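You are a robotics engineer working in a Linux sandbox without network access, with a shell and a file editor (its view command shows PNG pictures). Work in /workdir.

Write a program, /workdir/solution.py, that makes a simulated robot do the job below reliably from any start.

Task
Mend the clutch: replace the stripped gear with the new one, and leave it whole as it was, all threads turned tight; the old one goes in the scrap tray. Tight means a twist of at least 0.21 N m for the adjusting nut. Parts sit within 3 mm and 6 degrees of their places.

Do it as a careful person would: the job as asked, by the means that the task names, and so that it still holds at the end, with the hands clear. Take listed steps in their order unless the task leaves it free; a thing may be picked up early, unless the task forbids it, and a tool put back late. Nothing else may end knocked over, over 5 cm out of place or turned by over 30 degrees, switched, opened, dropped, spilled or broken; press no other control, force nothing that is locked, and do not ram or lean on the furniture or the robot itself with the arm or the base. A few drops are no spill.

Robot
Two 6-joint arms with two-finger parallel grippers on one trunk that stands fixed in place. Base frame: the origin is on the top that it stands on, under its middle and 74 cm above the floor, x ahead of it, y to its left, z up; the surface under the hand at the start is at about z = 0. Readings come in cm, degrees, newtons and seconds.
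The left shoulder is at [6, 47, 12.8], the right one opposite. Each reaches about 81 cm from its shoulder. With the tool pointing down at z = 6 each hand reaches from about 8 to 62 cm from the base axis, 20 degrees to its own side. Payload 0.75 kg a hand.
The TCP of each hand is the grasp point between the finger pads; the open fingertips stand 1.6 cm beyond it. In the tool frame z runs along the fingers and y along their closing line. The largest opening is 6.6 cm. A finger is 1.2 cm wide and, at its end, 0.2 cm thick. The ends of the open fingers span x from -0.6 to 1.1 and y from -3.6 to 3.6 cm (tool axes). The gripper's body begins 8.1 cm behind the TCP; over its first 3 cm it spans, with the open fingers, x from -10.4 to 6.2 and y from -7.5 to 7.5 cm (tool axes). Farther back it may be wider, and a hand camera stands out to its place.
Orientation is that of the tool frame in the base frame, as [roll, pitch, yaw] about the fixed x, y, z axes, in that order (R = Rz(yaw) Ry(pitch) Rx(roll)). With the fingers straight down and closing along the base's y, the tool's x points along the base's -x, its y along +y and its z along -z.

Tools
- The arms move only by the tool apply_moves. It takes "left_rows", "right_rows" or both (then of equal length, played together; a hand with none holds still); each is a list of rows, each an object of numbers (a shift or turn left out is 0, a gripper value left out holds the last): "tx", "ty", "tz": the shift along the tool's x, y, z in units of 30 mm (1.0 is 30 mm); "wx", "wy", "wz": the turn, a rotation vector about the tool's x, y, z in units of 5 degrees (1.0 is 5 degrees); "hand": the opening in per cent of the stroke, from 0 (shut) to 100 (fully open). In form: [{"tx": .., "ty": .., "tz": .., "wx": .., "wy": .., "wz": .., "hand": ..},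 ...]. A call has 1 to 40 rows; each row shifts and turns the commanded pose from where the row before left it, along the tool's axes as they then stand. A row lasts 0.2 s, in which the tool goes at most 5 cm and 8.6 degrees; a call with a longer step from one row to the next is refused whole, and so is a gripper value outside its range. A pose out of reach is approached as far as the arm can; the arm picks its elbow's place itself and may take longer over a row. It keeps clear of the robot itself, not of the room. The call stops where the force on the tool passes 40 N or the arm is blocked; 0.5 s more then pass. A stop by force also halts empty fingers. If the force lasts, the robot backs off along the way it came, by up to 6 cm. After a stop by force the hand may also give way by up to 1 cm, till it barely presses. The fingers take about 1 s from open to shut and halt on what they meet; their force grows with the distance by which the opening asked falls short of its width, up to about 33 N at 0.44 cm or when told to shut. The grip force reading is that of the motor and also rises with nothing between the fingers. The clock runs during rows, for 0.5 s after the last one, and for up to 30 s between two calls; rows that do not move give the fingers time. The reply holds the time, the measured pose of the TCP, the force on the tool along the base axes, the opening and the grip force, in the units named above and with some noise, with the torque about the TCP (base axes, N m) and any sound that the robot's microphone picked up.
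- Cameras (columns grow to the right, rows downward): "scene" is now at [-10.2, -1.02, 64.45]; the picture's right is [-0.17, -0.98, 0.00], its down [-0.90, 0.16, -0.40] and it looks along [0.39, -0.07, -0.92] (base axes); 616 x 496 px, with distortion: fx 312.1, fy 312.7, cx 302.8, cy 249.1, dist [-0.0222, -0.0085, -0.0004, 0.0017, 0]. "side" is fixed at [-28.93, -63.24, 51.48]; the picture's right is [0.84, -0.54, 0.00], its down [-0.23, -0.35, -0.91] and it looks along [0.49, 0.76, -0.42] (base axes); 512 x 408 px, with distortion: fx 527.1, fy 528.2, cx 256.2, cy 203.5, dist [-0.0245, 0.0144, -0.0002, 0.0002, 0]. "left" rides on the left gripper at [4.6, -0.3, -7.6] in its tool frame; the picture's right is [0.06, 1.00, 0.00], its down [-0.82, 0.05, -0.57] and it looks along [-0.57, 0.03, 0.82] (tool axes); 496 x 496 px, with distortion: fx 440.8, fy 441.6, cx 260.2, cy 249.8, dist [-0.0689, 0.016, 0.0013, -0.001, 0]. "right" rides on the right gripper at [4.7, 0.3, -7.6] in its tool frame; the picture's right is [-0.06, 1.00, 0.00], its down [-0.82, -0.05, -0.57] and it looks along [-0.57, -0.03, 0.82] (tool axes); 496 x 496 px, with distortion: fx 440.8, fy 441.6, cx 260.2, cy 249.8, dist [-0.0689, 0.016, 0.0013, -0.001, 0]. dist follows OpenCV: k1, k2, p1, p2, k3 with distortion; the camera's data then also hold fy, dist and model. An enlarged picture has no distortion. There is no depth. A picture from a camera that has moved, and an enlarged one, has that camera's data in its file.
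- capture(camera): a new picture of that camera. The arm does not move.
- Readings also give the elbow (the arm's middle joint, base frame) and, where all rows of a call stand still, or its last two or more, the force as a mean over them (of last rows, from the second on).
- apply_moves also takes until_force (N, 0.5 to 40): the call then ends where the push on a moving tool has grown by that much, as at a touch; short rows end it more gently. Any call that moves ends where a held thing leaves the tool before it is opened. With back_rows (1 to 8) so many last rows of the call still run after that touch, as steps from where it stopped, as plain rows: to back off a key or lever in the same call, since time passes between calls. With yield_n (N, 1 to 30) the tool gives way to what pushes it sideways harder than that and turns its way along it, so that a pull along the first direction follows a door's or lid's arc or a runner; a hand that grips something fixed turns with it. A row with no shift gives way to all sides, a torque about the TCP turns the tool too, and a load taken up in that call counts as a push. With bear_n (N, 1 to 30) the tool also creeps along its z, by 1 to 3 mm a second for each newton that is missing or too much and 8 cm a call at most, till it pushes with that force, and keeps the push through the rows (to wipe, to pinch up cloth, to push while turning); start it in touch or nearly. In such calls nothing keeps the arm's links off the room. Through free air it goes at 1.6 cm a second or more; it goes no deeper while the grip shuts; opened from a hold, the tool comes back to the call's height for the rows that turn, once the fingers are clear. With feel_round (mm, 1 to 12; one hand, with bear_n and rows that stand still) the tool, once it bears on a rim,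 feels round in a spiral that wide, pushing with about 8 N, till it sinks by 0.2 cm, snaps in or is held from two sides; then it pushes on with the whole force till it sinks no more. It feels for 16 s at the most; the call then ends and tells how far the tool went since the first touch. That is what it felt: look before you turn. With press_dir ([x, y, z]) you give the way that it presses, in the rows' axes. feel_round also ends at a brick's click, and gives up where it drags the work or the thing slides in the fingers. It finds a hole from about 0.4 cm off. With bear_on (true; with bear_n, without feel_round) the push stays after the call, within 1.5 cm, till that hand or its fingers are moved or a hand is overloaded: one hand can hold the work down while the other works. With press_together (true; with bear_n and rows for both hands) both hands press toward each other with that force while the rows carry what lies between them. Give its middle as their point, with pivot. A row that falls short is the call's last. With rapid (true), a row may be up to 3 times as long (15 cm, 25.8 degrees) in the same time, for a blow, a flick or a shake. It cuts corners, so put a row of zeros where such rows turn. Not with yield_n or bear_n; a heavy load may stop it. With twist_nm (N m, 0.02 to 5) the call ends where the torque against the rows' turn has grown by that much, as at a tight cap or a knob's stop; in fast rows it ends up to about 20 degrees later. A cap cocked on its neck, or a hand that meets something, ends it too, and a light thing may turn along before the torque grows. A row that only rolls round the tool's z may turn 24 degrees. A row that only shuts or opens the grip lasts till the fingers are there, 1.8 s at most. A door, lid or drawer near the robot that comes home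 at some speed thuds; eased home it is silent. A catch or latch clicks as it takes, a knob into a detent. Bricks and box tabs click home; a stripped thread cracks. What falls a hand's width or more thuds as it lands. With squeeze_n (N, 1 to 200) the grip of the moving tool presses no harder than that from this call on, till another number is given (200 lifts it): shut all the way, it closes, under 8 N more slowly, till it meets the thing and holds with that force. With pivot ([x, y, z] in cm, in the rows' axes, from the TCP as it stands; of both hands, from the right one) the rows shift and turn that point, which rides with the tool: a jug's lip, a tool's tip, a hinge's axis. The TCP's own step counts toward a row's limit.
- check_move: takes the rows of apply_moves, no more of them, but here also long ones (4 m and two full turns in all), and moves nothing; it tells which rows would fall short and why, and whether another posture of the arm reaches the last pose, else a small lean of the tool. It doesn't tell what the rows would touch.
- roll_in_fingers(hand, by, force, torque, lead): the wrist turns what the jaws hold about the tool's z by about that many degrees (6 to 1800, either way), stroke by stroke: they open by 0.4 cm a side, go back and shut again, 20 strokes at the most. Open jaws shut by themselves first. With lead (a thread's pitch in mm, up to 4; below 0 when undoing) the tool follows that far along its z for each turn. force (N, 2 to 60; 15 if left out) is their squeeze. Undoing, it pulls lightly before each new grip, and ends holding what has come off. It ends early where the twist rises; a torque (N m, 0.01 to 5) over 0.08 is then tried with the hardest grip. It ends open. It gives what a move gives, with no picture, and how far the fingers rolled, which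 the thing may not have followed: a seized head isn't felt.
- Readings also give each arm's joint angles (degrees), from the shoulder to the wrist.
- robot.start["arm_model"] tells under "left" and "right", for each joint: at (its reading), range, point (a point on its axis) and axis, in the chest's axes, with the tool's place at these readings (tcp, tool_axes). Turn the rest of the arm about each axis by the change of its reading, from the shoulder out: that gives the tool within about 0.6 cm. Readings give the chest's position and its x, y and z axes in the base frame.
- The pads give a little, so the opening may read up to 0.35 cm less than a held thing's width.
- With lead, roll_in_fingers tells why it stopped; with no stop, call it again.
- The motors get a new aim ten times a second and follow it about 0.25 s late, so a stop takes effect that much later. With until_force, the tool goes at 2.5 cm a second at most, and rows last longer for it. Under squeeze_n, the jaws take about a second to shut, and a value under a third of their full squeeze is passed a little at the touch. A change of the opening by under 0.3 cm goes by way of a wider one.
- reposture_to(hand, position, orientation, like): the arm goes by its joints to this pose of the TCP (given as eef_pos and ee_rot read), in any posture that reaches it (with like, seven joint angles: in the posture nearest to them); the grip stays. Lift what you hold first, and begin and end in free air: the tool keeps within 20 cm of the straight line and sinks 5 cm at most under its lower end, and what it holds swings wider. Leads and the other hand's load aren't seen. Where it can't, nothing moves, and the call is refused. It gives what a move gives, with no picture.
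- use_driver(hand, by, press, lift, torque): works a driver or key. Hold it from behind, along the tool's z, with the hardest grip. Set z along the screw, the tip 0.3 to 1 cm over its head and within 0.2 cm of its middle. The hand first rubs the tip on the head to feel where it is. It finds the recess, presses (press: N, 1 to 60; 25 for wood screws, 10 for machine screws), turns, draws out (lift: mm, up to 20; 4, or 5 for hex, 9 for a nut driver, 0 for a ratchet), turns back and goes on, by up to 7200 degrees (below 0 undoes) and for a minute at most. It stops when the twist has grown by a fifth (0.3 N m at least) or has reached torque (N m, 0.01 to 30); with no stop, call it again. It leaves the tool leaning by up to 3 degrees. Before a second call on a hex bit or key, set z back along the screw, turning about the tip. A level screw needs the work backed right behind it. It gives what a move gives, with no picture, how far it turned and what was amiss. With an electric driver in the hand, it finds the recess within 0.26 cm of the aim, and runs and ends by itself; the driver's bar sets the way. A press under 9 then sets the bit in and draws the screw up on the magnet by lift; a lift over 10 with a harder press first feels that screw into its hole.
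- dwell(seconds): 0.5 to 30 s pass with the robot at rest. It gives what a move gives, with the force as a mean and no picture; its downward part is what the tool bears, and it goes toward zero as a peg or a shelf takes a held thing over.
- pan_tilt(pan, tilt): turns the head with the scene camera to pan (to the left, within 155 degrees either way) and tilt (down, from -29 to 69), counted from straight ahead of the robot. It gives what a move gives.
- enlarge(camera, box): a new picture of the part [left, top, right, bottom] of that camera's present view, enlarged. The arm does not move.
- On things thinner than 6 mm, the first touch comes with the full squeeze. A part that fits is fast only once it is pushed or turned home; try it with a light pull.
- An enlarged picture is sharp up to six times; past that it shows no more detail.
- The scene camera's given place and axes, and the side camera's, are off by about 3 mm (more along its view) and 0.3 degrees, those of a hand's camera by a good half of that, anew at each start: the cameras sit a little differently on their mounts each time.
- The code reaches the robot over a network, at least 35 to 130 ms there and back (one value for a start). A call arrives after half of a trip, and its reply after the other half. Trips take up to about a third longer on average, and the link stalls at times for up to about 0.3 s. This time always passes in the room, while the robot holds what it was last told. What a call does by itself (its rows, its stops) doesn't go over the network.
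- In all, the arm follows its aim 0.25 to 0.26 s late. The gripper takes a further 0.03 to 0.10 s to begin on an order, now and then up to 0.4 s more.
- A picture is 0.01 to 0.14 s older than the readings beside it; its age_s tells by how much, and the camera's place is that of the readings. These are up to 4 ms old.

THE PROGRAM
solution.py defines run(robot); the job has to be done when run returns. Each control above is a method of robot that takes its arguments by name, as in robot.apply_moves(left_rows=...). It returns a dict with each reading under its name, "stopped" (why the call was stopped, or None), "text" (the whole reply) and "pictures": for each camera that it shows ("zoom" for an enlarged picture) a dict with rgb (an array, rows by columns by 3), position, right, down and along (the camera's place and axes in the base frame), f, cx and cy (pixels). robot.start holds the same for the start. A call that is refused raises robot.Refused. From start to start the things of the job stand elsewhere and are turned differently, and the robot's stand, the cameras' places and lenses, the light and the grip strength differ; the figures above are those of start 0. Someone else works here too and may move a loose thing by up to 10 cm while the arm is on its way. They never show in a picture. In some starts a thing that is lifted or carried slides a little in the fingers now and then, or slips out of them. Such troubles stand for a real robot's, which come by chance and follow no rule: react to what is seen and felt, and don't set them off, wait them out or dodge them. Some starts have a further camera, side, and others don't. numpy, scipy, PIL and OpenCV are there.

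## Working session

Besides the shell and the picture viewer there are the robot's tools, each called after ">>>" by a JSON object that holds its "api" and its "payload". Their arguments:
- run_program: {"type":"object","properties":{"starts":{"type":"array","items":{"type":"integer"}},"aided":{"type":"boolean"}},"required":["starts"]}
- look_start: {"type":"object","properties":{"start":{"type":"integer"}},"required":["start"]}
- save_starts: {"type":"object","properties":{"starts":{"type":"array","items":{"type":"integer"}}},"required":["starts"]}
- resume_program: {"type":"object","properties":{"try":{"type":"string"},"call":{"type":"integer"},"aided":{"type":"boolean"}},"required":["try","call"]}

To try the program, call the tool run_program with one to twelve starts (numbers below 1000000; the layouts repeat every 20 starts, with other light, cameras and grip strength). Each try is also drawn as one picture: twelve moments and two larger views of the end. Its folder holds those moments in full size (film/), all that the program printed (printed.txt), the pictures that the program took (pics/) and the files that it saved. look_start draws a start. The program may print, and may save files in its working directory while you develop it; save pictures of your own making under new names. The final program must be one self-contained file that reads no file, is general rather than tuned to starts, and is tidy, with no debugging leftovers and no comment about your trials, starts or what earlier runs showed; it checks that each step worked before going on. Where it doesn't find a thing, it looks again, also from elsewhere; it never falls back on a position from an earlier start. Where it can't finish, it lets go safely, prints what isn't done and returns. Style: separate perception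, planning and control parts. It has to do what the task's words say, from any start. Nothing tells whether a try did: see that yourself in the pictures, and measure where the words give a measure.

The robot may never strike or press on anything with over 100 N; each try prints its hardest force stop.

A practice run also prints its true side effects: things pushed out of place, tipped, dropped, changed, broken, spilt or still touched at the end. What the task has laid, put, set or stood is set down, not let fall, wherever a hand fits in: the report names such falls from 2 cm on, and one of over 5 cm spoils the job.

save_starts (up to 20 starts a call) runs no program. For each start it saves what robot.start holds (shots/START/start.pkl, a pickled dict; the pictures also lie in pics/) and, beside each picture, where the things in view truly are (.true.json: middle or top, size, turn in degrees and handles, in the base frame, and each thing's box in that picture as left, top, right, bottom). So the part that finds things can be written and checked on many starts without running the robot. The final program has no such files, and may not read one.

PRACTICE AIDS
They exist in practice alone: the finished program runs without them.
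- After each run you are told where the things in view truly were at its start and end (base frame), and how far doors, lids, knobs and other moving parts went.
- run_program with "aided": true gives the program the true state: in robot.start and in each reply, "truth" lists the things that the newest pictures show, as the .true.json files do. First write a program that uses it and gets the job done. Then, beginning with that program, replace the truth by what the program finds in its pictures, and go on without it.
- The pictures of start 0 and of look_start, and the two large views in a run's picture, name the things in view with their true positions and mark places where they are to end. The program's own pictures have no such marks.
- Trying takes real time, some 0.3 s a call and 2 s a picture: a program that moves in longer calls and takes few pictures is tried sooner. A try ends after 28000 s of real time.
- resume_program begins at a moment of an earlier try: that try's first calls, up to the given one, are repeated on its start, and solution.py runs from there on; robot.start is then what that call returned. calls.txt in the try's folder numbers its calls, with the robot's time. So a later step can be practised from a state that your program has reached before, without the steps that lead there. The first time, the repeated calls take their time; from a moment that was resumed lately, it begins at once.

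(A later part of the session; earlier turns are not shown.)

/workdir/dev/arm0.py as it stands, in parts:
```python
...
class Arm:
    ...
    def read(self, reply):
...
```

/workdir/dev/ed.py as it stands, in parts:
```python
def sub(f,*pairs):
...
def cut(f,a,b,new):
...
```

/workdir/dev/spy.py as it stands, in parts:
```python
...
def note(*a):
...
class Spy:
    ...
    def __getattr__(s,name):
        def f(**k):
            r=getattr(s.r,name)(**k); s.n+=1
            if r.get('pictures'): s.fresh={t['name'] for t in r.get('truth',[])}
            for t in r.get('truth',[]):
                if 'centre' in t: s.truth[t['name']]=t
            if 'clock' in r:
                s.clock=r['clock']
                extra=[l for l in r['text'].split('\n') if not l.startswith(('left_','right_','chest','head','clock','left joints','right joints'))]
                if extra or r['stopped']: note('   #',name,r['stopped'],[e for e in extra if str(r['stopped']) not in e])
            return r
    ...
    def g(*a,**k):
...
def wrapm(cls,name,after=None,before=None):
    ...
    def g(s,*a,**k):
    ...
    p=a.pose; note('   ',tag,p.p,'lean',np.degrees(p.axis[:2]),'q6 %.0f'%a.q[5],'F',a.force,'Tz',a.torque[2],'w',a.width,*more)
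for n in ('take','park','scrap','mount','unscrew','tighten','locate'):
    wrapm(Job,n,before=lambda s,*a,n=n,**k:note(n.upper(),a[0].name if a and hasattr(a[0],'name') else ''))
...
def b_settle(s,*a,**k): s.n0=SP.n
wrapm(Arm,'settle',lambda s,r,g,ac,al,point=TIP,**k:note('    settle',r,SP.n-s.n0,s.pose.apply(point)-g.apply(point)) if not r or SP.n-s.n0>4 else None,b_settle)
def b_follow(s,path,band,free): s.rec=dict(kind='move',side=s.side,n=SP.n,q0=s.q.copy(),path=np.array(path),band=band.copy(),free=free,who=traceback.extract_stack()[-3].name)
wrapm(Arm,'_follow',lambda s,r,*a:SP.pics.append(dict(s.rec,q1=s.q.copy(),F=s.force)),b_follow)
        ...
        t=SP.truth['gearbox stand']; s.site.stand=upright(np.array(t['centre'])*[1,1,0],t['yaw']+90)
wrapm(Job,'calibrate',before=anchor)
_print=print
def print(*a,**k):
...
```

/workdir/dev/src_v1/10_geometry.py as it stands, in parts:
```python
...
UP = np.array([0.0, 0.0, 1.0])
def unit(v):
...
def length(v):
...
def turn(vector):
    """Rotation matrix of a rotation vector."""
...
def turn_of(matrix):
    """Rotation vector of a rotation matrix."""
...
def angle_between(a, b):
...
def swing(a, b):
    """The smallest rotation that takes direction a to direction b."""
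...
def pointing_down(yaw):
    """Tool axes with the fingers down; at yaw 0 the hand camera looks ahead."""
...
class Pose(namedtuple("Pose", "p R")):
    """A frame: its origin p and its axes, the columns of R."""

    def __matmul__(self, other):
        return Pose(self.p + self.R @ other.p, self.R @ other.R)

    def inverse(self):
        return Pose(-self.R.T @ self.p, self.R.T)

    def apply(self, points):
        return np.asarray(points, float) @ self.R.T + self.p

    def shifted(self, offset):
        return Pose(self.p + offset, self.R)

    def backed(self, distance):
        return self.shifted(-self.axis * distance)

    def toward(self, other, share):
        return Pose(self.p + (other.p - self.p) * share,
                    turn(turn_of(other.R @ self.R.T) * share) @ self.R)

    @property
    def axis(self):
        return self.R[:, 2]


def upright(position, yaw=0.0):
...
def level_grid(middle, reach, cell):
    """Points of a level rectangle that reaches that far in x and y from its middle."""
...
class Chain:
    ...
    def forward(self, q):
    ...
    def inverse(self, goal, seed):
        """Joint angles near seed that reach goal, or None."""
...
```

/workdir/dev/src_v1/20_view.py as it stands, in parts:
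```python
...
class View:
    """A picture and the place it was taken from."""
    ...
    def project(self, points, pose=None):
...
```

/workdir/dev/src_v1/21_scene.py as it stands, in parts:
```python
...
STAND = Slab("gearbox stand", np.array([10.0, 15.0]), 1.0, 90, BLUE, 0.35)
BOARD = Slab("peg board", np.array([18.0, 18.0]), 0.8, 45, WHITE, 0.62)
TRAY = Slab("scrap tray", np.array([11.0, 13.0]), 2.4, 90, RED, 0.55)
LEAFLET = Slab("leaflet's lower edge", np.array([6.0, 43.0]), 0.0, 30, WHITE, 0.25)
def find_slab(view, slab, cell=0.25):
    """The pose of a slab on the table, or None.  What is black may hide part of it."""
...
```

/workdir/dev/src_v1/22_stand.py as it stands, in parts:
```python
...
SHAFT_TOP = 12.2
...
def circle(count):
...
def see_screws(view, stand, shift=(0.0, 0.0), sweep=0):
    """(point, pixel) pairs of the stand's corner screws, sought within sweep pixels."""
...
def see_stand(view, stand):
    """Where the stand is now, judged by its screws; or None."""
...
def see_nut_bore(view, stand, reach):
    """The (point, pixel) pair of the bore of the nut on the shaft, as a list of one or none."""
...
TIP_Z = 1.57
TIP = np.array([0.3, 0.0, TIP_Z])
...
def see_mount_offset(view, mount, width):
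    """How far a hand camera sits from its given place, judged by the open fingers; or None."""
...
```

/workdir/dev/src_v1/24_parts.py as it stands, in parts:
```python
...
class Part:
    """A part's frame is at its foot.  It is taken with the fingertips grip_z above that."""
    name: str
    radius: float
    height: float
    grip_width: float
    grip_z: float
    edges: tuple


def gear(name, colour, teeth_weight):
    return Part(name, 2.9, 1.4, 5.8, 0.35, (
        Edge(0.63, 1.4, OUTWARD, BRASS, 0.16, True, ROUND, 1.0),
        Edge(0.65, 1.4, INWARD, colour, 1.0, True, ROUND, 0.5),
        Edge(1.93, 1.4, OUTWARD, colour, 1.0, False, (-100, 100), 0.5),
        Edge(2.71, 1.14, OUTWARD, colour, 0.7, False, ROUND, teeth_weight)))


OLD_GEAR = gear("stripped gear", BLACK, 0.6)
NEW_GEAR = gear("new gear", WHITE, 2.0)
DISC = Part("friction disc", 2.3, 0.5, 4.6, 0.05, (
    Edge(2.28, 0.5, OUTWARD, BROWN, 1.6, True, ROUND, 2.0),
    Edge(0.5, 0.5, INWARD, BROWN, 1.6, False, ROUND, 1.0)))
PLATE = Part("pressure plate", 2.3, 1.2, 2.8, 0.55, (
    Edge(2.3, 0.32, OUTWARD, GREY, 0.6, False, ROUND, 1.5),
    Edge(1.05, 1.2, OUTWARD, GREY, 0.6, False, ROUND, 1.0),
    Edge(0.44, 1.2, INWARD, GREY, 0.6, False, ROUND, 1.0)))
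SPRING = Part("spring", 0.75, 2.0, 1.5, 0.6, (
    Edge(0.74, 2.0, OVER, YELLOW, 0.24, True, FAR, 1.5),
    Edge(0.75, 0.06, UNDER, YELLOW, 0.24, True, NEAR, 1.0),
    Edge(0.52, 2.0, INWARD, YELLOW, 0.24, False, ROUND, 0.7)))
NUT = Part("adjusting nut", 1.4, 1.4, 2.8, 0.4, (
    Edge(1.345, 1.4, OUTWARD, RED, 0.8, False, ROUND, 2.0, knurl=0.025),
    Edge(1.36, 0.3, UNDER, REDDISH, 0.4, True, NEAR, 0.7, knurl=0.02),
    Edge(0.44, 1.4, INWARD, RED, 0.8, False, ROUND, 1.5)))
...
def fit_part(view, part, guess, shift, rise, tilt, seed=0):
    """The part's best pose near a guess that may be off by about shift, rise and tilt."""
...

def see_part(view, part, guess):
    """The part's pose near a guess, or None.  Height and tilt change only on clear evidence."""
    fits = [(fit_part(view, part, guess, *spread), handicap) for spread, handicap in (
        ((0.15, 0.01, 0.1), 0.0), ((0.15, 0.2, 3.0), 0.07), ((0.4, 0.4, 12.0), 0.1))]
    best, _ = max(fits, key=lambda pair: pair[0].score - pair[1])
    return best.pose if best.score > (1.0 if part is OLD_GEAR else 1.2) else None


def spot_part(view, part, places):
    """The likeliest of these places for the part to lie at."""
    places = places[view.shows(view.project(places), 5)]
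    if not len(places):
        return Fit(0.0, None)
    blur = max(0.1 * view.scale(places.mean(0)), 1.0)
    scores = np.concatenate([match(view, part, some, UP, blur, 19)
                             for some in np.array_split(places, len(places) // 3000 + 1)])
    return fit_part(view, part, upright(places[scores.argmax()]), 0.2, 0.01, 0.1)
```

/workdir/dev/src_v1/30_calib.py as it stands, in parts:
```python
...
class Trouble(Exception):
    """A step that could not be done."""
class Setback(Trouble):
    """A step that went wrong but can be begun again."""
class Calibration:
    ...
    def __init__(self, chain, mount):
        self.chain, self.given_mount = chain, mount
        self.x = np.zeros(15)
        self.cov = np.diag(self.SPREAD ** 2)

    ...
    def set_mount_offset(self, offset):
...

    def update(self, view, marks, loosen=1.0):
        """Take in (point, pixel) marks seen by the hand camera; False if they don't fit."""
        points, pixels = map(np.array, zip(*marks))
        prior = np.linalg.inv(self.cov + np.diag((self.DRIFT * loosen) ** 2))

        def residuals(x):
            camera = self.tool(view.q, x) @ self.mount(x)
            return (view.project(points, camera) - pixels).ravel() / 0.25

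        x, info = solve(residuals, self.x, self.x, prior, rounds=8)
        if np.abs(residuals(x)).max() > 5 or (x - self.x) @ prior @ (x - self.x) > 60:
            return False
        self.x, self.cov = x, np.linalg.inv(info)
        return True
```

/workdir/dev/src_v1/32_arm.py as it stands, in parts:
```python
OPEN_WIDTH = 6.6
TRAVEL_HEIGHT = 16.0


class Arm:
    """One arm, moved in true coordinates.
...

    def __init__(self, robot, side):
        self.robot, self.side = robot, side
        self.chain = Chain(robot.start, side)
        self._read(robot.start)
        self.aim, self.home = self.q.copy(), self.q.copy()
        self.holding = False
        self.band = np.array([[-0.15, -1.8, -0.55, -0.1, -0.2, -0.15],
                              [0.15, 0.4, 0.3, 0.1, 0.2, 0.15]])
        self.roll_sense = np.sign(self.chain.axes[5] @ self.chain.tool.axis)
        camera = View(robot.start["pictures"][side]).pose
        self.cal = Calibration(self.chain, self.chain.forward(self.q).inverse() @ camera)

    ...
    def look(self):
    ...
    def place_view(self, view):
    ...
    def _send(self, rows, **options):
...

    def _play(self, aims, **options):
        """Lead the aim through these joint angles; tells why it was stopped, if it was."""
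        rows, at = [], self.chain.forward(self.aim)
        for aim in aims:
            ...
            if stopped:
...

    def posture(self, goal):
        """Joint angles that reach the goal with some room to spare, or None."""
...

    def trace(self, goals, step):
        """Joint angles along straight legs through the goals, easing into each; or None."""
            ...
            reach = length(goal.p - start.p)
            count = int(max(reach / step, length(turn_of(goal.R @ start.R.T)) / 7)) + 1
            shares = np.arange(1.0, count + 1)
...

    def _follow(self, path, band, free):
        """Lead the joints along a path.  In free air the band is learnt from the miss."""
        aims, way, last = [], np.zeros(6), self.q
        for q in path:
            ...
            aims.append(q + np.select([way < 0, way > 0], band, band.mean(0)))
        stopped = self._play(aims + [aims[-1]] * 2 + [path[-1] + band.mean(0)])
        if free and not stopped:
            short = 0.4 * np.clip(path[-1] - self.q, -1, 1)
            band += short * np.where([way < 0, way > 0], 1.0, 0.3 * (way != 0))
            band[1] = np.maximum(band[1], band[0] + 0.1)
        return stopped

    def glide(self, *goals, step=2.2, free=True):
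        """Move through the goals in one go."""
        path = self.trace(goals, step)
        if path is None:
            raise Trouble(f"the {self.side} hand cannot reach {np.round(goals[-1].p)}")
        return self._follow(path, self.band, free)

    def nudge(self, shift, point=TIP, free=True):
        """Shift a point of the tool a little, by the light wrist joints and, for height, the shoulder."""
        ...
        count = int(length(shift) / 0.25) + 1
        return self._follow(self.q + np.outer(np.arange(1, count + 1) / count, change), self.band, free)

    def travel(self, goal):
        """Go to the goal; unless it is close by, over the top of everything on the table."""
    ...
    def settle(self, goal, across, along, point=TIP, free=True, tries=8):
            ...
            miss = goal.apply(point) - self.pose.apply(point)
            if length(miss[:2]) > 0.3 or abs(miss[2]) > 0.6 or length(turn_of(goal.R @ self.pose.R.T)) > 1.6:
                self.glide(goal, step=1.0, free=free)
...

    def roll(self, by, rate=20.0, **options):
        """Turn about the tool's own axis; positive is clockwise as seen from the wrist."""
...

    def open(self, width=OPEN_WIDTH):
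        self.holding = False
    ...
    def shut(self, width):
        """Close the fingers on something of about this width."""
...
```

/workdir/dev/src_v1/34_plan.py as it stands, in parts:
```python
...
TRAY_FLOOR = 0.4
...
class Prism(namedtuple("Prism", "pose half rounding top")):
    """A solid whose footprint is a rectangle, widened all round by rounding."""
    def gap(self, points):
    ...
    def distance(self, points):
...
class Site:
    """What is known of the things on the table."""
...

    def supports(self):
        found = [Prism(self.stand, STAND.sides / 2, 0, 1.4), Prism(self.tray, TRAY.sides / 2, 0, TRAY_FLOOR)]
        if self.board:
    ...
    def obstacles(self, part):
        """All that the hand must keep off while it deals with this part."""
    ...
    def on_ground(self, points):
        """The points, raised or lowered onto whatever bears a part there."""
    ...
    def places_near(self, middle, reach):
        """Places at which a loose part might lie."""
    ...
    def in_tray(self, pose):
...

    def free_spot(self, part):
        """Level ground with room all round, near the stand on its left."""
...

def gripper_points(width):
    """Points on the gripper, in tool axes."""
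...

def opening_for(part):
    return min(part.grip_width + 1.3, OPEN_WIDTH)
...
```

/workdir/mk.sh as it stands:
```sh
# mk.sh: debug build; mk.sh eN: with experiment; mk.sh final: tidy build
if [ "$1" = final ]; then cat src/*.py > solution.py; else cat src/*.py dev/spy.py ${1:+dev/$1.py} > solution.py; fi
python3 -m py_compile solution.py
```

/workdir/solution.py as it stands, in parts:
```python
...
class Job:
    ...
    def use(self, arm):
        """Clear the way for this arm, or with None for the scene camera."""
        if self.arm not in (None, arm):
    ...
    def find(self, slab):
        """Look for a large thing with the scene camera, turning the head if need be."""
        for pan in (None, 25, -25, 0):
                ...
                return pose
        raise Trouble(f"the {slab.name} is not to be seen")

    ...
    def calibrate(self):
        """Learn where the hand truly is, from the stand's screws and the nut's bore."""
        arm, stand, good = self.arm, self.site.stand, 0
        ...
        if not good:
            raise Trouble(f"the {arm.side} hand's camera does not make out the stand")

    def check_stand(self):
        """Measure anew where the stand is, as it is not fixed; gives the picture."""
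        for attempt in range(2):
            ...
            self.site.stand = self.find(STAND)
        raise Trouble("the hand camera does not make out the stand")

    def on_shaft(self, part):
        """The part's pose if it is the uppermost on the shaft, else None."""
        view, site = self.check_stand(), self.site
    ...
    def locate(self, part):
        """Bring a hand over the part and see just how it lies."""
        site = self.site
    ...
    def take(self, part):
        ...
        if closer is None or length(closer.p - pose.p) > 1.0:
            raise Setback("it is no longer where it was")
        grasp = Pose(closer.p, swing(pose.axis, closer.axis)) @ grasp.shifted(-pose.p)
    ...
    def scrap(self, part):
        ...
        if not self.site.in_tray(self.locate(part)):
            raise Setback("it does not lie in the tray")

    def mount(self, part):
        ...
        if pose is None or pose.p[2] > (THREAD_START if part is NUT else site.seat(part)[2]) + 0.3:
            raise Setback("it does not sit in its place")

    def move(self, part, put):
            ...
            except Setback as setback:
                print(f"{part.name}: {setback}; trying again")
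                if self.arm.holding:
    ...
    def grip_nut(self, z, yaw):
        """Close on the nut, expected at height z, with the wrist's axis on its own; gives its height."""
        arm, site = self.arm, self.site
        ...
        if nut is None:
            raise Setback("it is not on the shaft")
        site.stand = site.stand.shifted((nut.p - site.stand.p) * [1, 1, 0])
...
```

```bash
cd /workdir && python3 - <<'E'
exec(open('dev/ed.py').read())
cut('src/32_arm.py','    def _play(self','    def posture','''    def _play(self, aims):
        """Lead the aim through these joint angles."""
        poses = [self.chain.forward(self.aim)]
        for goal in map(self.chain.forward, aims):
            start = poses[-1]
            count = int(max(length(goal.p - start.p) / 4.8, start.angle_to(goal) / 8.3)) + 1
            poses += [start.toward(goal, (k + 1) / count) for k in range(count)]
        rows = rows_through(poses)
        for k in range(0, len(rows), 40):
            stopped = self._send(rows[k:k + 40])
            if stopped:
                break
        self.aim = self.q.copy() if stopped else aims[-1]
        if self.holding and self.width < EMPTY_WIDTH:
            raise Setback("it slipped out of the fingers")
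        if stopped:
            raise Setback(stopped.split(";")[0])

''')
sub('src/32_arm.py','''TRAVEL_HEIGHT = 16.0
''','''EMPTY_WIDTH = 0.8
TRAVEL_HEIGHT = 16.0


def rows_through(poses):
    """The rows that lead the tool from the first of these poses through the others."""
    steps = [before.inverse() @ after for before, after in zip(poses, poses[1:])]
    return [dict(zip(("tx", "ty", "tz", "wx", "wy", "wz"),
                     np.r_[step.p / 3, turn_of(step.R) / 5].tolist())) for step in steps]
''','''    def __init__(self, robot, side):''','''    WIDEST_BAND = np.array([0.8, 3.3, 1.6, 0.9, 0.8, 0.9])

    def __init__(self, robot, side):''',
'length(turn_of(goal.R @ start.R.T)) / 7','start.angle_to(goal) / 7',
'length(turn_of(goal.R @ self.pose.R.T)) > 1.6','self.pose.angle_to(goal) > 1.6')
cut('src/32_arm.py','        stopped = self._play(aims','    def nudge','''        self._play(aims + [aims[-1]] * 2 + [path[-1] + band.mean(0)])
        if free:
            short = 0.4 * np.clip(path[-1] - self.q, -1, 1)
            band = band + short * np.where([way <= 0, way >= 0], 1.0, 0.3)
            width = np.clip(band[1] - band[0], 0.1, self.WIDEST_BAND)
            self.band = band.mean(0) + np.outer([-0.5, 0.5], width)

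    def glide(self, *goals, step=2.2, free=True):
        """Move through the goals in one go."""
        path = self.trace(goals, step)
        if path is None:
            raise Setback(f"the {self.side} hand cannot reach {np.round(goals[-1].p)}")
        self._follow(path, free)

''')
sub('src/32_arm.py','def _follow(self, path, band, free)','def _follow(self, path, free)',
'aims, way, last = [], np.zeros(6), self.q','aims, way, last, band = [], np.zeros(6), self.q, self.band',
'return self._follow(self.q + np.outer(np.arange(1, count + 1) / count, change), self.band, free)','self._follow(self.q + np.outer(np.arange(1, count + 1) / count, change), free)')
cut('src/32_arm.py','    def travel','    def roll','''    def route(self, goal):
        """Waypoints to the goal: unless it is close by, over the top of all on the table."""
        start = self.pose
        if length((goal.p - start.p)[:2]) < 2.5 and start.angle_to(goal) < 20:
            return [goal]
        tops = [pose.shifted(UP * max(TRAVEL_HEIGHT - pose.p[2], 0)) for pose in (start, goal)]
        end = self.posture(goal)
        halfway = self.cal.tool(self.q if end is None else (self.q + end) / 2)
        return [tops[0], Pose((tops[0].p + tops[1].p) / 2, halfway.R), tops[1], goal]

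    def reaches(self, goal):
        """Whether the tool can travel to the goal and have room there beside the robot's body."""
        path = self.posture(goal) is not None and self.trace(self.route(goal), 5.0)
        if not path:
            return False
        poses = [self.chain.forward(q) for q in [self.aim] + path[::-5][::-1]]
        poses += [poses[-1].shifted(offset) for offset in 0.8 * circle(4)]
        reply = self.robot.check_move(**{f"{self.side}_rows": rows_through(poses)})
        return "fall short" not in reply["text"]

    def travel(self, goal):
        self.glide(*self.route(goal))

    def settle(self, goal, across, along, point=TIP, free=True, tries=12):
        """Correct until a point of the tool is where the goal has it, sideways and in height.

        The longer that takes, the less is asked for.  Gives what is left of the miss.
        """
        for slack in np.linspace(1, 2, tries):
            miss = goal.apply(point) - self.pose.apply(point)
            if length(miss[:2]) > 0.3 or abs(miss[2]) > 0.6 or self.pose.angle_to(goal) > 1.6:
                self.glide(goal, step=1.0, free=free)
            elif length(miss[:2]) > across * slack or abs(miss[2]) > along * slack:
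                self.nudge(miss * [1, 1, abs(miss[2]) > along], point, free)
            else:
                break
        return goal.apply(point) - self.pose.apply(point)

''')
sub('src/10_geometry.py','''    @property
    def axis''','''    def angle_to(self, other):
        return length(turn_of(other.R @ self.R.T))

    @property
    def axis''')
cut('src/24_parts.py','def see_part','def spot_part','''def see_part(view, part, guess):
    """The part's pose near a guess, or None.  Height and tilt change only on clear evidence."""
    least, doubt = (1.0, 0.18) if part is OLD_GEAR else (1.2, 0.08)
    fits = [fit_part(view, part, guess, *spread)
            for spread in ((0.15, 0.01, 0.1), (0.15, 0.2, 3.0), (0.4, 0.4, 12.0))]
    best = fits[np.argmax([fit.score - doubt * rank for rank, fit in enumerate(fits)])]
    return best.pose if best.score > least else None


''')
# ---- planning
cut('src/34_plan.py','    def supports','    def supports'[:0]+'        found = [Prism(self.stand','''    def on_axis(self, pose):
        return length((pose.p - self.stand.p)[:2]) < 0.6

    def record(self, part, pose):
        """Note that the part is on the shaft or loose at this pose or, with None, in a hand."""
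        if part in self.stack:
            self.stack.remove(part)
        self.loose.pop(part, None)
        if pose and self.on_axis(pose):
            self.stack.append(part)
        elif pose:
            self.loose[part] = pose

    def supports(self):
''')
cut('src/34_plan.py','    def free_spot','def gripper_points','''    def free_spots(self, part, shoulders):
        """Level places with room all round, near the stand and in easy reach; the best first."""
        spots = self.on_ground(level_grid([22, 0, 0], (13, 35), 0.5).reshape(-1, 3))
        room = np.min([np.abs(support.gap(spots)) for support in self.supports()]
                      + [Prism(self.tray, TRAY.sides / 2, 0, 0).gap(spots)]
                      + [obstacle.gap(spots) - 1.5 - 0.1 * min(obstacle.top, 25)
                         for obstacle in self.obstacles(part)], 0) - max(part.radius, 1.5)
        worth = 20 * np.minimum(room, 1.7) - np.linalg.norm(spots - self.stand.p, axis=1)
        for shoulder in shoulders:
            reach = np.linalg.norm((spots - shoulder)[:, :2], axis=1)
            worth -= 4 * np.maximum(np.abs(reach - 39) - 13, 0)
        for _ in range(6):
            best = spots[worth.argmax()]
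            worth[np.linalg.norm(spots - best, axis=1) < 4] = -np.inf
            yield best


''')
cut('src/34_plan.py','def opening_for',None,'''def opening_for(width):
    return min(width + 1.4, OPEN_WIDTH)


def choose(arm, site, part, width, options):
    """Of (cost, tool pose) options, the cheapest that the arm reaches with the gripper clear."""
    points = gripper_points(opening_for(width))
    wanted = np.clip(0.25 * (TIP_Z - points[:, 2]), 0, 1.5)
    solids = site.supports() + site.obstacles(part)
    ranked = []
    for cost, tool in options:
        swept = np.stack([tool.backed(distance).apply(points) for distance in (0, 3)])
        room = np.min([solid.distance(swept) for solid in solids] + [swept[..., 2]], (0, 1))
        if np.all(room > 0.5 * wanted - 0.45):
            ranked.append((cost + 4 * max((wanted - room).max(), 0.1), tool))
    ranked.sort(key=lambda pair: pair[0])
    return next((tool for _, tool in ranked if arm.reaches(tool)), None)


YAWS = range(-180, 180, 15)


def plan_look(arm, site, part, place):
    """A tool pose from which the hand camera has a close, free view of a place; or None."""
    options = []
    for yaw in YAWS:
        for height in (6, 10, 15):
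            R = pointing_down(yaw)
            tool = Pose(place + UP * height + R[:, 0] * (0.45 * height - 1), R)
            sight = np.linspace(place, tool.apply(arm.cal.given_mount.p), 20)
            hidden = sum(solid.distance(sight).min() < part.radius for solid in site.obstacles(part))
            options.append((abs(yaw) / 180 + height / 8 + hidden, tool))
    return choose(arm, site, part, OPEN_WIDTH, options)


def plan_grasp(arm, site, part, pose):
    """A tool pose that takes the part as nearly along its axis as there is room for; or None."""
    options = []
    for yaw in YAWS:
        wish = pointing_down(yaw)[:, 1]
        closing = unit(wish - pose.axis * (wish @ pose.axis))
        if abs(closing[2]) > 0.4:
            continue
        square = np.stack([np.cross(pose.axis, closing), closing, -pose.axis], 1)
        askew = np.degrees(np.arctan2(-square[2, 0], -square[2, 2]))
        for lean in {np.clip(-askew, -50, 50), *range(-50, 51, 10)}:
            R = square @ turn([0, askew + lean, 0])
            pinch = pose.apply([0, 0, part.grip_z + 0.3])
            corner = 0.3 * abs(R[2, 2]) + 0.5 * abs(R[2, 0])
            pinch[2] = max(pinch[2], part.lowest(pose) + 0.05 + corner)
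            cost = abs(yaw) / 180 + angle_between(R[:, 2], -pose.axis) / 15 \\
                + angle_between(R[:, 2], -UP) / 90
            options.append((cost, Pose(pinch - R @ (TIP - 0.3 * UP), R)))
    return choose(arm, site, part, part.grip_width, options)


def tool_for(R, held, place):
    """The tool pose nearest to R that stands the held part upright at a place."""
    R = swing(R @ held.axis, UP) @ R
    return Pose(place - R @ held.p, R)


def plan_release(arm, site, part, held, place):
    """A tool pose that sets the held part on a place, as upright as there is room for; or None."""
    options = []
    for yaw in YAWS:
        down = pointing_down(yaw)
        righting = turn_of(swing(down @ held.axis, UP))
        for lean in {min(length(righting), limit) for limit in range(20, 61, 5)}:
            tool = Pose(np.zeros(3), turn(unit(righting) * lean) @ down)
            resting = tool @ held
            tool = tool.shifted(place - np.r_[part.middle(resting)[:2], part.lowest(resting)])
            options.append((abs(yaw) / 180 - lean / 3, tool))
    return choose(arm, site, part, arm.width, options)


''')
sub('src/24_parts.py','''    edges: tuple

''','''    edges: tuple

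    def middle(self, pose):
        return pose.apply(UP * self.height / 2)

    def lowest(self, pose):
        """The height of the part's lowest point."""
        return self.middle(pose)[2] - abs(pose.axis[2]) * self.height / 2 \\
            - length(pose.axis[:2]) * self.radius

''')
E
cat > src/36_job.py <<'E'
# =============================================================================
# The job
# =============================================================================

PITCH = 0.125
THREAD_START = 11.85
STROKE = 180
STROKE_YAWS = (-110, 70)
TIGHT = 0.21
PECKS = [(0, 0), (0, 0), (0.15, 0), (-0.15, 0), (0, 0.15), (0, -0.15), (0.15, 0.15),
         (-0.15, -0.15), (0.15, -0.15), (-0.15, 0.15), (0.3, 0), (-0.3, 0)]


class Job:
    def __init__(self, robot):
        self.robot = robot
        self.left, self.right = Arm(robot, "left"), Arm(robot, "right")
        self.arm = None
        self.site = None
        self.held = None

    # ---- looking ----------------------------------------------------------------

    def rest(self, arm):
        arm.travel(Pose(np.array([34.0, np.copysign(44, arm.shoulder[1]), 24.0]), pointing_down(0)))

    def use(self, arm):
        """Clear the way for this arm, or with None for the scene camera."""
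        if self.arm not in (None, arm):
            self.rest(self.arm)
        self.arm = arm

    def scene(self):
        return View(self.robot.capture(camera="scene")["pictures"]["scene"])

    def find(self, slab):
        """Look for a large thing with the scene camera, turning the head if need be."""
        for pan in (None, 25, -25, 0):
            if pan is not None:
                self.robot.pan_tilt(pan=pan, tilt=62)
            pose = find_slab(self.scene(), slab)
            if pose:
                return pose
        raise Setback(f"the {slab.name} is not to be seen")

    def survey(self):
        for arm in (self.left, self.right):
            self.rest(arm)
        stand, tray = self.find(STAND), self.find(TRAY)
        view = self.scene()
        self.site = Site(stand, tray, find_slab(view, BOARD), find_slab(view, LEAFLET))
        for arm in (self.right, self.left):
            self.use(arm)
            self.calibrate()

    def look_at_stand(self, yaw, height, back):
        R = pointing_down(yaw)
        self.arm.travel(Pose(self.site.stand.p + UP * height + R[:, 0] * back, R))
        return self.arm.look()

    def calibrate(self):
        """Learn where the hand truly is, from the stand's screws and the nut's bore."""
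        arm, stand, good = self.arm, self.site.stand, 0
        inward = -1 if arm is self.left else 1
        arm.cal.reset()
        for yaw, height, back in ((0, 20, 6), (80, 18, 9), (0, 17, 4), (20, 21, 7), (-20, 19, 5), (45, 19, 7)):
            view = self.look_at_stand(yaw * inward, height, back)
            offset = None if good else see_mount_offset(view, arm.cal.given_mount, arm.width)
            if offset is not None:
                arm.cal.set_mount_offset(offset)
                arm.place_view(view)
            marks = see_nut_bore(view, stand, 30 if good else 130)
            if marks:
                marks += see_screws(view, stand, marks[0][1] - view.project(marks[0][0]), 10 if good else 50)
            good += len(marks) >= 4 and arm.cal.update(view, marks)
            if good == 3:
                return
        if not good:
            raise Setback(f"the {arm.side} hand's camera does not make out the stand")

    def check_stand(self):
        """Measure anew where the stand is, as it is not fixed; gives the picture."""
        for _ in range(2):
            for yaw, height, back in ((0, 16.5, 2.5), (-20, 16, 1), (20, 16, 1), (0, 20, 6)):
                view = self.look_at_stand(yaw, height, back)
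                stand = see_stand(view, self.site.stand)
                if stand:
                    self.site.stand = stand
                    return view
            self.rest(self.arm)
            self.site.stand = self.find(STAND)
        raise Setback("the hand camera does not make out the stand")

    def on_shaft(self, part):
        """The part's pose if it is the uppermost on the shaft, else None."""
        view, site = self.check_stand(), self.site
        seat = site.seat(part)
        likeliest = spot_part(view, part, seat + np.outer(np.arange(0, SHAFT_TOP + 0.1 - seat[2], 0.1), UP))
        if likeliest.pose and likeliest.pose.p[2] > seat[2] + 0.35:
            seat[2] = likeliest.pose.p[2]
        pose = see_part(view, part, upright(seat))
        return pose if pose and site.on_axis(pose) else None

    def sightings(self, part):
        """Places where a loose part may be, from more and more pictures."""
        site = self.site
        last = site.loose[part].p if part in site.loose else site.stand.p
        if part in site.loose:
            yield last
        self.use(None)
        whole, fits = self.scene(), []
        site.board = find_slab(whole, BOARD) or site.board
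        site.tray = find_slab(whole, TRAY) or site.tray
        for middle in level_grid([22, 0, 0], (12, 25), 24).reshape(-1, 3):
            corners = whole.project(level_grid(middle, (16, 16), 32).reshape(-1, 3))
            box = np.clip([corners.min(0), corners.max(0)], 0, whole.size - 1).astype(int)
            if np.ptp(box, axis=0).min() > 30:
                view = View(self.robot.enlarge(camera="scene", box=box.ravel().tolist())["pictures"]["zoom"])
                fits.append(spot_part(view, part, site.places_near(middle, 14)))
        yield from (fit.pose.p for fit in sorted(fits, key=lambda fit: -fit.score)[:3] if fit.score > 0.4)
        yield from site.on_ground(site.stand.apply([[7, 0, 0], [0, 8, 0], [-7, 0, 0], [5, -8, 0]]))
        yield from site.on_ground(last + 13 * circle(6))

    def locate(self, part):
        """Bring a hand over the part and see just how it lies."""
        site = self.site
        arms = (self.right, self.left) if part is OLD_GEAR else (self.left, self.right)
        if part in site.stack or part in site.loose and length((site.loose[part].p - site.stand.p)[:2]) < 5:
            self.use(arms[0])
            pose = self.on_shaft(part)
            if pose:
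                site.record(part, pose)
                return pose
        for place in self.sightings(part):
            plans = ((arm, plan_look(arm, site, part, place)) for arm in arms)
            arm, tool = next((plan for plan in plans if plan[1]), (None, None))
            if tool:
                self.use(arm)
                arm.travel(tool)
                view = arm.look()
                pose = see_part(view, part, spot_part(view, part, site.places_near(place, 8)).pose)
                if pose:
                    site.record(part, pose)
                    return pose
        raise Setback("it is not to be found")

    def see_held(self, part):
        """Measure how the part sits in the fingers."""
        pose = see_part(self.arm.look(), part, self.arm.pose @ self.held)
        if pose:
            self.held = self.arm.pose.inverse() @ pose

    # ---- taking and putting -------------------------------------------------------

    def approach(self, part):
        """Bring an open hand just over the part; gives the grasp and the part's pose."""
        pose = self.locate(part)
        if part is NUT and part in self.site.stack:
            self.unscrew(pose.p[2])
            pose = self.locate(part)
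        for arm in sorted((self.left, self.right), key=lambda arm: arm is not self.arm):
            grasp = plan_grasp(arm, self.site, part, pose)
            if grasp:
                break
        else:
            raise Setback("neither hand can get at it")
        self.use(arm)
        clear = part.height - part.grip_z + part.radius * length(np.cross(grasp.axis, pose.axis))
        arm.travel(grasp.backed(clear + 0.7))
        closer = see_part(arm.look(), part, pose)
        if closer is None or length(closer.p - pose.p) > 1.0:
            raise Setback("it is no longer where it was")
        grasp = Pose(closer.p, swing(pose.axis, closer.axis)) @ grasp.shifted(-pose.p)
        arm.open(opening_for(part.grip_width))
        arm.settle(grasp.backed(clear + 0.4), 0.12, 0.4)
        return grasp, closer

    def take(self, part):
        """Pick the part up from wherever it is, unless it is in the hand already."""
        if self.arm and self.arm.holding:
            return
        grasp, pose = self.approach(part)
        arm = self.arm
        arm.glide(grasp, step=0.5, free=False)
        if (grasp.inverse() @ arm.pose).p[2] < -0.6 \
                or length(arm.settle(grasp, 0.12, 0.07, free=False, tries=5)) > 0.35:
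            raise Setback("the fingers did not get round it")
        self.held = arm.pose.inverse() @ pose
        self.held.p[1] = 0
        arm.shut(part.grip_width)
        self.site.record(part, None)
        if self.site.on_axis(pose):
            self.slide(part, SHAFT_TOP + 0.6)
        else:
            arm.glide(arm.pose.shifted(UP * 1.5), step=0.5, free=False)

    def foot(self):
        return (self.arm.pose @ self.held).p

    def slide(self, part, z):
        """Move the held part along the shaft, in short legs; let go of it if it sticks."""
        legs = int(abs(z - self.foot()[2]) / 2.2) + 1
        start = self.arm.pose
        for rise in np.linspace(0, z - self.foot()[2], legs + 1)[1:]:
            self.arm.glide(start.shifted(UP * rise), step=0.4, free=False)
            if abs(self.arm.pose.p[2] - start.p[2] - rise) > 0.8:
                self.let_go(part)
                raise Setback("it sticks on the shaft")

    def let_go(self, part):
        """Open the fingers and draw them back."""
        arm = self.arm
        if arm.holding:
            self.site.record(part, arm.pose @ self.held)
        arm.open(opening_for(arm.width))
        arm.glide(arm.pose.backed(2.5), step=0.8, free=False)
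        arm.open()

    def set_down(self, part, place):
        """Put the held part down at a place; False if there is no room for the hand."""
        arm = self.arm
        for _ in range(2):
            self.see_held(part)
            tool = plan_release(arm, self.site, part, self.held, place)
            if tool is None:
                return False
            arm.travel(tool.shifted(UP * 1.5))
        arm.glide(tool.shifted(-UP * 0.15), step=0.35, free=False)
        self.let_go(part)
        return True

    def park(self, part, *takers):
        """Put the held part aside, within reach of its hand and of any others named."""
        shoulders = [arm.shoulder for arm in (self.arm, *takers)]
        if not any(self.set_down(part, spot) for spot in self.site.free_spots(part, shoulders)):
            raise Trouble(f"there is nowhere to put the {part.name}")

    def scrap(self, part):
        """Lay the held part in the tray, which may be moved meanwhile."""
        arm, site = self.arm, self.site
        for _ in range(5):
            place = site.tray.p + UP * TRAY_FLOOR
            tool = plan_release(arm, site, part, self.held, place)
            if tool is None:
                break
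            arm.travel(tool.shifted(UP * 5))
            site.tray = self.find(TRAY)
            if length((site.tray.p - place)[:2]) < 0.8 and self.set_down(part, place):
                return
        self.park(part, self.right)
        raise Setback("it could not be brought to the tray")

    def thread_on(self, part):
        """Bring the held part's bore over the shaft's tip and dip it; tells whether it went on."""
        arm, site = self.arm, self.site
        self.check_stand()
        self.see_held(part)
        tip = site.stand.p + UP * SHAFT_TOP
        tool = plan_release(arm, site, part, self.held, site.seat(part))
        if tool is None:
            return False
        arm.travel(tool_for(tool.R, self.held, tip + UP * 1.2))
        for x, y in PECKS:
            self.see_held(part)
            arm.settle(tool_for(tool.R, self.held, tip + [x, y, 0.4]), 0.04, 0.12, self.held.p)
            arm.nudge(UP * (SHAFT_TOP - 0.7 - self.foot()[2]), self.held.p, free=False)
            if self.foot()[2] < SHAFT_TOP - 0.22:
                return True
            arm.nudge(UP * 0.6, self.held.p, free=False)
        return False

    def mount(self, part):
        """Put the held part onto the shaft and lower it to its seat."""
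        if angle_between(self.held.axis, -UP) > 20 or not self.thread_on(part):
            self.park(part)
            raise Setback("it needs a better grip")
        seat = THREAD_START if part is NUT else self.site.seat(part)[2]
        if part is not NUT:
            self.slide(part, seat - 0.15)
        self.let_go(part)
        pose = self.locate(part)
        if not self.site.on_axis(pose) or pose.p[2] > seat + 0.3:
            raise Setback("it does not sit in its place")

    # ---- the nut --------------------------------------------------------------------

    def reach_nut(self, z):
        self.use(self.left)
        self.arm.travel(Pose(self.site.stand.p + UP * (z + NUT.grip_z + TIP_Z), pointing_down(0)))

    def grip_nut(self, z, yaw):
        """Close on the nut, expected at height z, with the wrist's axis on its own; gives its height."""
        arm, site = self.arm, self.site
        arm.open(opening_for(NUT.grip_width))
        arm.roll(arm.roll_sense * (arm.posture(Pose(arm.pose.p, pointing_down(yaw)))[5] - arm.q[5]))
        nut = see_part(arm.look(), NUT, upright(site.stand.p + UP * z))
        if nut is None:
            raise Setback("it is not on the shaft")
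        site.stand = site.stand.shifted((nut.p - site.stand.p) * [1, 1, 0])
        grip = Pose(nut.p + UP * (NUT.grip_z + TIP_Z), pointing_down(yaw))
        arm.settle(grip, 0.05, 0.12, point=UP * TIP_Z)
        arm.shut(NUT.grip_width)
        arm.holding = False
        return nut.p[2]

    def unscrew(self, z):
        """Turn the nut up from height z until it rests loose on the end of the shaft."""
        self.reach_nut(z)
        for stroke in range(24):
            z = self.grip_nut(z, STROKE_YAWS[0]) + PITCH * STROKE / 360
            self.arm.roll(-STROKE, rate=15)
            if z > THREAD_START + 0.1 and stroke > 1:
                break
        self.let_go(NUT)
        if z < THREAD_START - 0.1:
            raise Setback("it has not come off its thread")

    def wring(self, drag):
        """Turn the seated nut on by degrees; gives the greatest twist beyond the wrist's drag."""
        twists = [0.0]
        while self.arm.roll_room() > 5 and len(twists) < 16 and twists[-1] < TIGHT + 0.11:
            self.arm.roll(3)
            twists.append(self.arm.twist() - drag)
        return np.mean(sorted(twists)[-2:])

    def tighten(self):
        """Run the nut down onto the spring, and turn it tight."""
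        z, seat = THREAD_START, self.site.seat(NUT)[2]
        self.reach_nut(z)
        arm, drags, binds = self.arm, [0.05], 0
        for _ in range(26):
            z = max(self.grip_nut(z, STROKE_YAWS[1]) - PITCH * STROKE / 360, seat)
            arm.nudge(-UP * 0.15, free=False)
            if not arm.roll(STROKE, rate=10, twist_nm=0.12):
                drags.append(arm.twist())
            elif z > seat + 0.3:
                binds += 1
                if binds > 3:
                    raise Setback("it binds on its thread")
            elif self.wring(max(np.median(drags), 0)) > TIGHT + 0.04:
                self.let_go(NUT)
                return
        raise Setback("it does not come tight")

    # ---- the steps --------------------------------------------------------------------

    def prepare(self, part):
        self.survey()
        self.locate(part)

    def take_off(self, part):
        self.take(part)
        self.park(part, self.left)
        self.locate(part)

    def discard(self, part):
        if not (self.arm and self.arm.holding) and part in self.site.loose and self.is_scrapped(part):
            return
        self.take(part)
        self.scrap(part)
        if not self.is_scrapped(part):
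            raise Setback("it does not lie in the tray")

    def is_scrapped(self, part):
        pose = self.locate(part)
        self.use(None)
        self.site.tray = self.find(TRAY)
        return self.site.in_tray(pose)

    def fit(self, part):
        self.take(part)
        self.mount(part)

    def fasten(self, part):
        self.fit(part)
        self.tighten()
        if abs(self.locate(part).p[2] - self.site.seat(part)[2]) > 0.3:
            raise Trouble("the nut does not sit at its former height")

    def back_off(self, part):
        """After a setback, open the fingers unless they still hold the part."""
        arm = self.arm
        if arm:
            arm.wait()
            if not arm.holding or arm.width < EMPTY_WIDTH:
                self.let_go(part)

    def persist(self, step, part):
        """Do a step, beginning it again after each setback."""
        for _ in range(10):
            try:
                return step(part)
            except Setback as setback:
                print(f"{part.name}: {setback}")
                self.back_off(part)
        raise Trouble(f"too many setbacks with the {part.name}")

    def withdraw(self, part):
        """Put down what is held and move the hands clear."""
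        if self.arm and self.arm.holding:
            self.park(part)
        self.use(None)


def run(robot):
    job = Job(robot)
    steps = [("find", job.prepare, NEW_GEAR)]
    steps += [("take off", job.take_off, part) for part in (NUT, SPRING, PLATE, DISC)]
    steps += [("scrap", job.discard, OLD_GEAR)]
    steps += [("fit", job.fit, part) for part in (NEW_GEAR, DISC, PLATE, SPRING)]
    steps += [("fit and tighten", job.fasten, NUT), ("check on", job.discard, OLD_GEAR)]
    for number, (_, step, part) in enumerate(steps):
        try:
            job.persist(step, part)
        except (Trouble, robot.Refused) as trouble:
            left_over = [f"{verb} the {thing.name}" for verb, _, thing in steps[number:]]
            print(f"Stopped: {trouble}. Not done: {', '.join(left_over)}.")
            break
    else:
        print("The clutch is mended, its nut is tight and the stripped gear is in the tray.")
    try:
        job.withdraw(part)
    except (Trouble, robot.Refused) as trouble:
        print(f"The hands could not be moved clear: {trouble}.")
E
python3 - <<'E'
exec(open('/workdir/dev/ed.py').read())
sub('src/30_calib.py','''        self.x = np.zeros(15)
''','''        self.reset()

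    def reset(self):
        self.x = np.zeros(15)
''','def update(self, view, marks, loosen=1.0)','def update(self, view, marks)','np.diag((self.DRIFT * loosen) ** 2)','np.diag(self.DRIFT ** 2)')
sub('src/32_arm.py','''        self.holding = False
        self.band''','''        self.shoulder = self.chain.points[0]
        self.holding = False
        self.band''','''    def open(self''','''    def roll_room(self):
        """How far the wrist can still turn clockwise."""
        return np.max((self.chain.limits[5] - self.q[5]) * self.roll_sense)

    def wait(self):
        self._send([{}] * 4)

    def twist(self):
        """The torque with which the held thing resists a clockwise turn, friction included."""
        readings = []
        for _ in range(2):
            readings.append(-self.torque @ self.pose.axis)
            self.wait()
        return np.mean(readings + [-self.torque @ self.pose.axis])

    def open(self''')
sub('dev/spy.py',"('take','park','scrap','mount','unscrew','tighten','locate')","('take','park','scrap','mount','unscrew','tighten')",
"def b_follow(s,path,band,free): s.rec=dict(kind='move',side=s.side,n=SP.n,q0=s.q.copy(),path=np.array(path),band=band.copy()","def b_follow(s,path,free): s.rec=dict(kind='move',side=s.side,n=SP.n,q0=s.q.copy(),path=np.array(path),band=s.band.copy()",
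"note('    settle',r,SP.n-s.n0,s.pose.apply(point)-g.apply(point)) if not r or SP.n-s.n0>4 else None","note('    settle',SP.n-s.n0,r) if SP.n-s.n0>4 else None",
"wrapm(Job,'calibrate',before=anchor)","wrapm(Arm,'wait',lambda s,r:note('    wait',s.torque[2],s.width))\nwrapm(Job,'wring',lambda s,r,d:note('WRING',r,d))",
"r=getattr(s.r,name)(**k); s.n+=1","r=getattr(s.r,name)(**k); s.n+=1\n            if name=='check_move':\n                if 'short' in r['text']: note('    check',r['text'][-150:-60])\n                return r")
E
sh mk.sh; sed -n 3,6p runs/016_start8/calls.txt
```

```text
3 11.4 s check_move
4 11.6 s check_move
5 11.7 s check_move
6 11.8 s check_move
```

>>> {"api": "run_program", "payload": {"starts": [28,23,11,13], "aided": true}}

```text
start 28: the program ran to its end; ended at 1116 s after 628 calls; force stops 0; side effects: none; picture: runs/017_start28/film.png
truly, at the start (base frame, cm): new gear middle [24.0, 27.2, 2.4], turned -90.0 degrees; friction disc middle [19.5, 2.0, 7.6], turned -90.0 degrees; pressure plate middle [19.5, 2.0, 8.5], turned -90.0 degrees; clutch spring middle [19.5, 2.0, 10.1], turned -90.0 degrees; adjusting nut middle [19.5, 2.0, 11.8], turned -90.0 degrees; stripped gear middle [19.5, 2.0, 6.7], turned -90.0 degrees; scrap tray top [22.7, -21.5, 0.4], turned -65.0 degrees; clutch leaflet middle [45.1, -1.9, 13.3], turned -86.0 degrees; gearbox stand middle [19.5, 2.0, 6.1], turned -90.0 degrees; peg board middle [19.5, 23.0, 1.1], turned -90.0 degrees; scrap tray middle [22.7, -21.5, 1.4], turned -65.0 degrees
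truly, at the end (base frame, cm): new gear middle [19.5, 2.2, 6.7], turned -90.0 degrees; friction disc middle [19.5, 2.3, 7.6], turned -77.0 degrees; pressure plate middle [19.5, 2.2, 8.5], turned -90.0 degrees; clutch spring middle [19.5, 2.2, 10.1], turned -74.0 degrees; adjusting nut middle [19.5, 2.3, 11.8], turned -151.0 degrees; stripped gear middle [22.6, -21.4, 1.1], turned -91.0 degrees; scrap tray top [22.7, -21.5, 0.4], turned -65.0 degrees; scrap tray middle [22.7, -21.5, 1.4], turned -65.0 degrees; peg board middle [19.5, 23.0, 1.1], turned -90.0 degrees
adjusting nut: it slipped out of the fingers
friction disc: it slipped out of the fingers
The clutch is mended, its nut is tight and the stripped gear is in the tray.

start 23: the program ran to its end; ended at 1148 s after 648 calls; force stops 0; side effects: none; picture: runs/017_start23/film.png
truly, at the start (base frame, cm): new gear middle [19.0, 22.2, 2.4], turned -90.0 degrees; friction disc middle [14.5, -3.0, 7.6], turned -90.0 degrees; pressure plate middle [14.5, -3.0, 8.5], turned -90.0 degrees; clutch spring middle [14.5, -3.0, 10.1], turned -90.0 degrees; adjusting nut middle [14.5, -3.0, 11.8], turned -90.0 degrees; stripped gear middle [14.5, -3.0, 6.7], turned -90.0 degrees; scrap tray top [12.8, -26.8, 0.4], turned -94.0 degrees; clutch leaflet middle [40.5, 4.8, 13.3], turned -88.0 degrees; scrap tray middle [12.8, -26.8, 1.4], turned -94.0 degrees; peg board middle [14.5, 18.0, 1.1], turned -90.0 degrees; gearbox stand middle [14.5, -3.0, 6.1], turned -90.0 degrees
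truly, at the end (base frame, cm): new gear middle [14.2, -2.3, 6.7], turned -94.0 degrees; friction disc middle [14.2, -2.2, 7.6], turned -94.0 degrees; pressure plate middle [14.2, -2.3, 8.5], turned -94.0 degrees; clutch spring middle [14.2, -2.3, 10.1], turned -93.0 degrees; adjusting nut middle [14.2, -2.3, 11.8], turned -157.0 degrees; stripped gear middle [12.5, -26.7, 1.1], turned -90.0 degrees; scrap tray top [12.8, -26.8, 0.4], turned -94.0 degrees; scrap tray middle [12.8, -26.8, 1.4], turned -94.0 degrees; peg board middle [14.6, 18.7, 1.1], turned -91.0 degrees; clutch leaflet middle [40.5, 4.8, 13.3], turned -88.0 degrees
friction disc: the fingers did not get round it
The clutch is mended, its nut is tight and the stripped gear is in the tray.

start 11: the program ran to its end; ended at 1139 s after 627 calls; force stops 0; side effects: none; picture: runs/017_start11/film.png
truly, at the start (base frame, cm): new gear middle [19.0, 27.2, 2.4], turned -90.0 degrees; friction disc middle [14.5, 2.0, 7.6], turned -90.0 degrees; pressure plate middle [14.5, 2.0, 8.5], turned -90.0 degrees; clutch spring middle [14.5, 2.0, 10.1], turned -90.0 degrees; adjusting nut middle [14.5, 2.0, 11.8], turned -90.0 degrees; stripped gear middle [14.5, 2.0, 6.7], turned -90.0 degrees; scrap tray top [10.6, -21.6, 0.4], turned -69.0 degrees; clutch leaflet middle [39.6, -5.9, 13.3], turned -94.0 degrees; peg board middle [14.5, 23.0, 1.1], turned -90.0 degrees; gearbox stand middle [14.5, 2.0, 6.1], turned -90.0 degrees; scrap tray middle [10.6, -21.6, 1.4], turned -69.0 degrees
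truly, at the end (base frame, cm): new gear middle [14.8, 3.2, 6.7], turned -88.0 degrees; friction disc middle [14.8, 3.2, 7.6], turned -88.0 degrees; pressure plate middle [14.8, 3.2, 8.5], turned -156.0 degrees; clutch spring middle [14.8, 3.1, 10.1], turned -176.0 degrees; adjusting nut middle [14.8, 3.2, 11.8], turned 54.0 degrees; stripped gear middle [10.5, -21.3, 1.1], turned -90.0 degrees; scrap tray top [10.6, -21.6, 0.4], turned -69.0 degrees; peg board middle [14.5, 23.0, 1.1], turned -90.0 degrees; scrap tray middle [10.6, -21.6, 1.4], turned -69.0 degrees; clutch leaflet middle [39.6, -5.9, 13.3], turned -94.0 degrees
The clutch is mended, its nut is tight and the stripped gear is in the tray.

start 13: the program ran to its end; ended at 1145 s after 623 calls; force stops 0; side effects: none; picture: runs/017_start13/film.png
truly, at the start (base frame, cm): new gear middle [16.2, 3.4, 2.1], turned 73.0 degrees; friction disc middle [19.5, -3.0, 7.6], turned -90.0 degrees; pressure plate middle [19.5, -3.0, 8.5], turned -90.0 degrees; clutch spring middle [19.5, -3.0, 10.1], turned -90.0 degrees; adjusting nut middle [19.5, -3.0, 11.8], turned -90.0 degrees; stripped gear middle [19.5, -3.0, 6.7], turned -90.0 degrees; scrap tray top [18.6, -23.0, 0.4], turned -86.0 degrees; clutch leaflet middle [45.3, 0.7, 13.3], turned -93.0 degrees; gearbox stand middle [19.5, -3.0, 6.1], turned -90.0 degrees; peg board middle [20.4, 18.8, 1.1], turned -92.0 degrees; scrap tray middle [18.6, -23.0, 1.4], turned -86.0 degrees
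truly, at the end (base frame, cm): new gear middle [19.4, -3.2, 6.7], turned 0.0 degrees; friction disc middle [19.3, -3.2, 7.6], turned -90.0 degrees; pressure plate middle [19.4, -3.2, 8.5], turned -89.0 degrees; clutch spring middle [19.4, -3.3, 10.1], turned -88.0 degrees; adjusting nut middle [19.4, -3.2, 11.8], turned -96.0 degrees; stripped gear middle [18.4, -23.0, 1.1], turned -84.0 degrees; scrap tray top [18.6, -23.0, 0.4], turned -86.0 degrees; scrap tray middle [18.6, -23.0, 1.4], turned -86.0 degrees; peg board middle [20.4, 18.8, 1.1], turned -92.0 degrees
The clutch is mended, its nut is tight and the stripped gear is in the tray.
```

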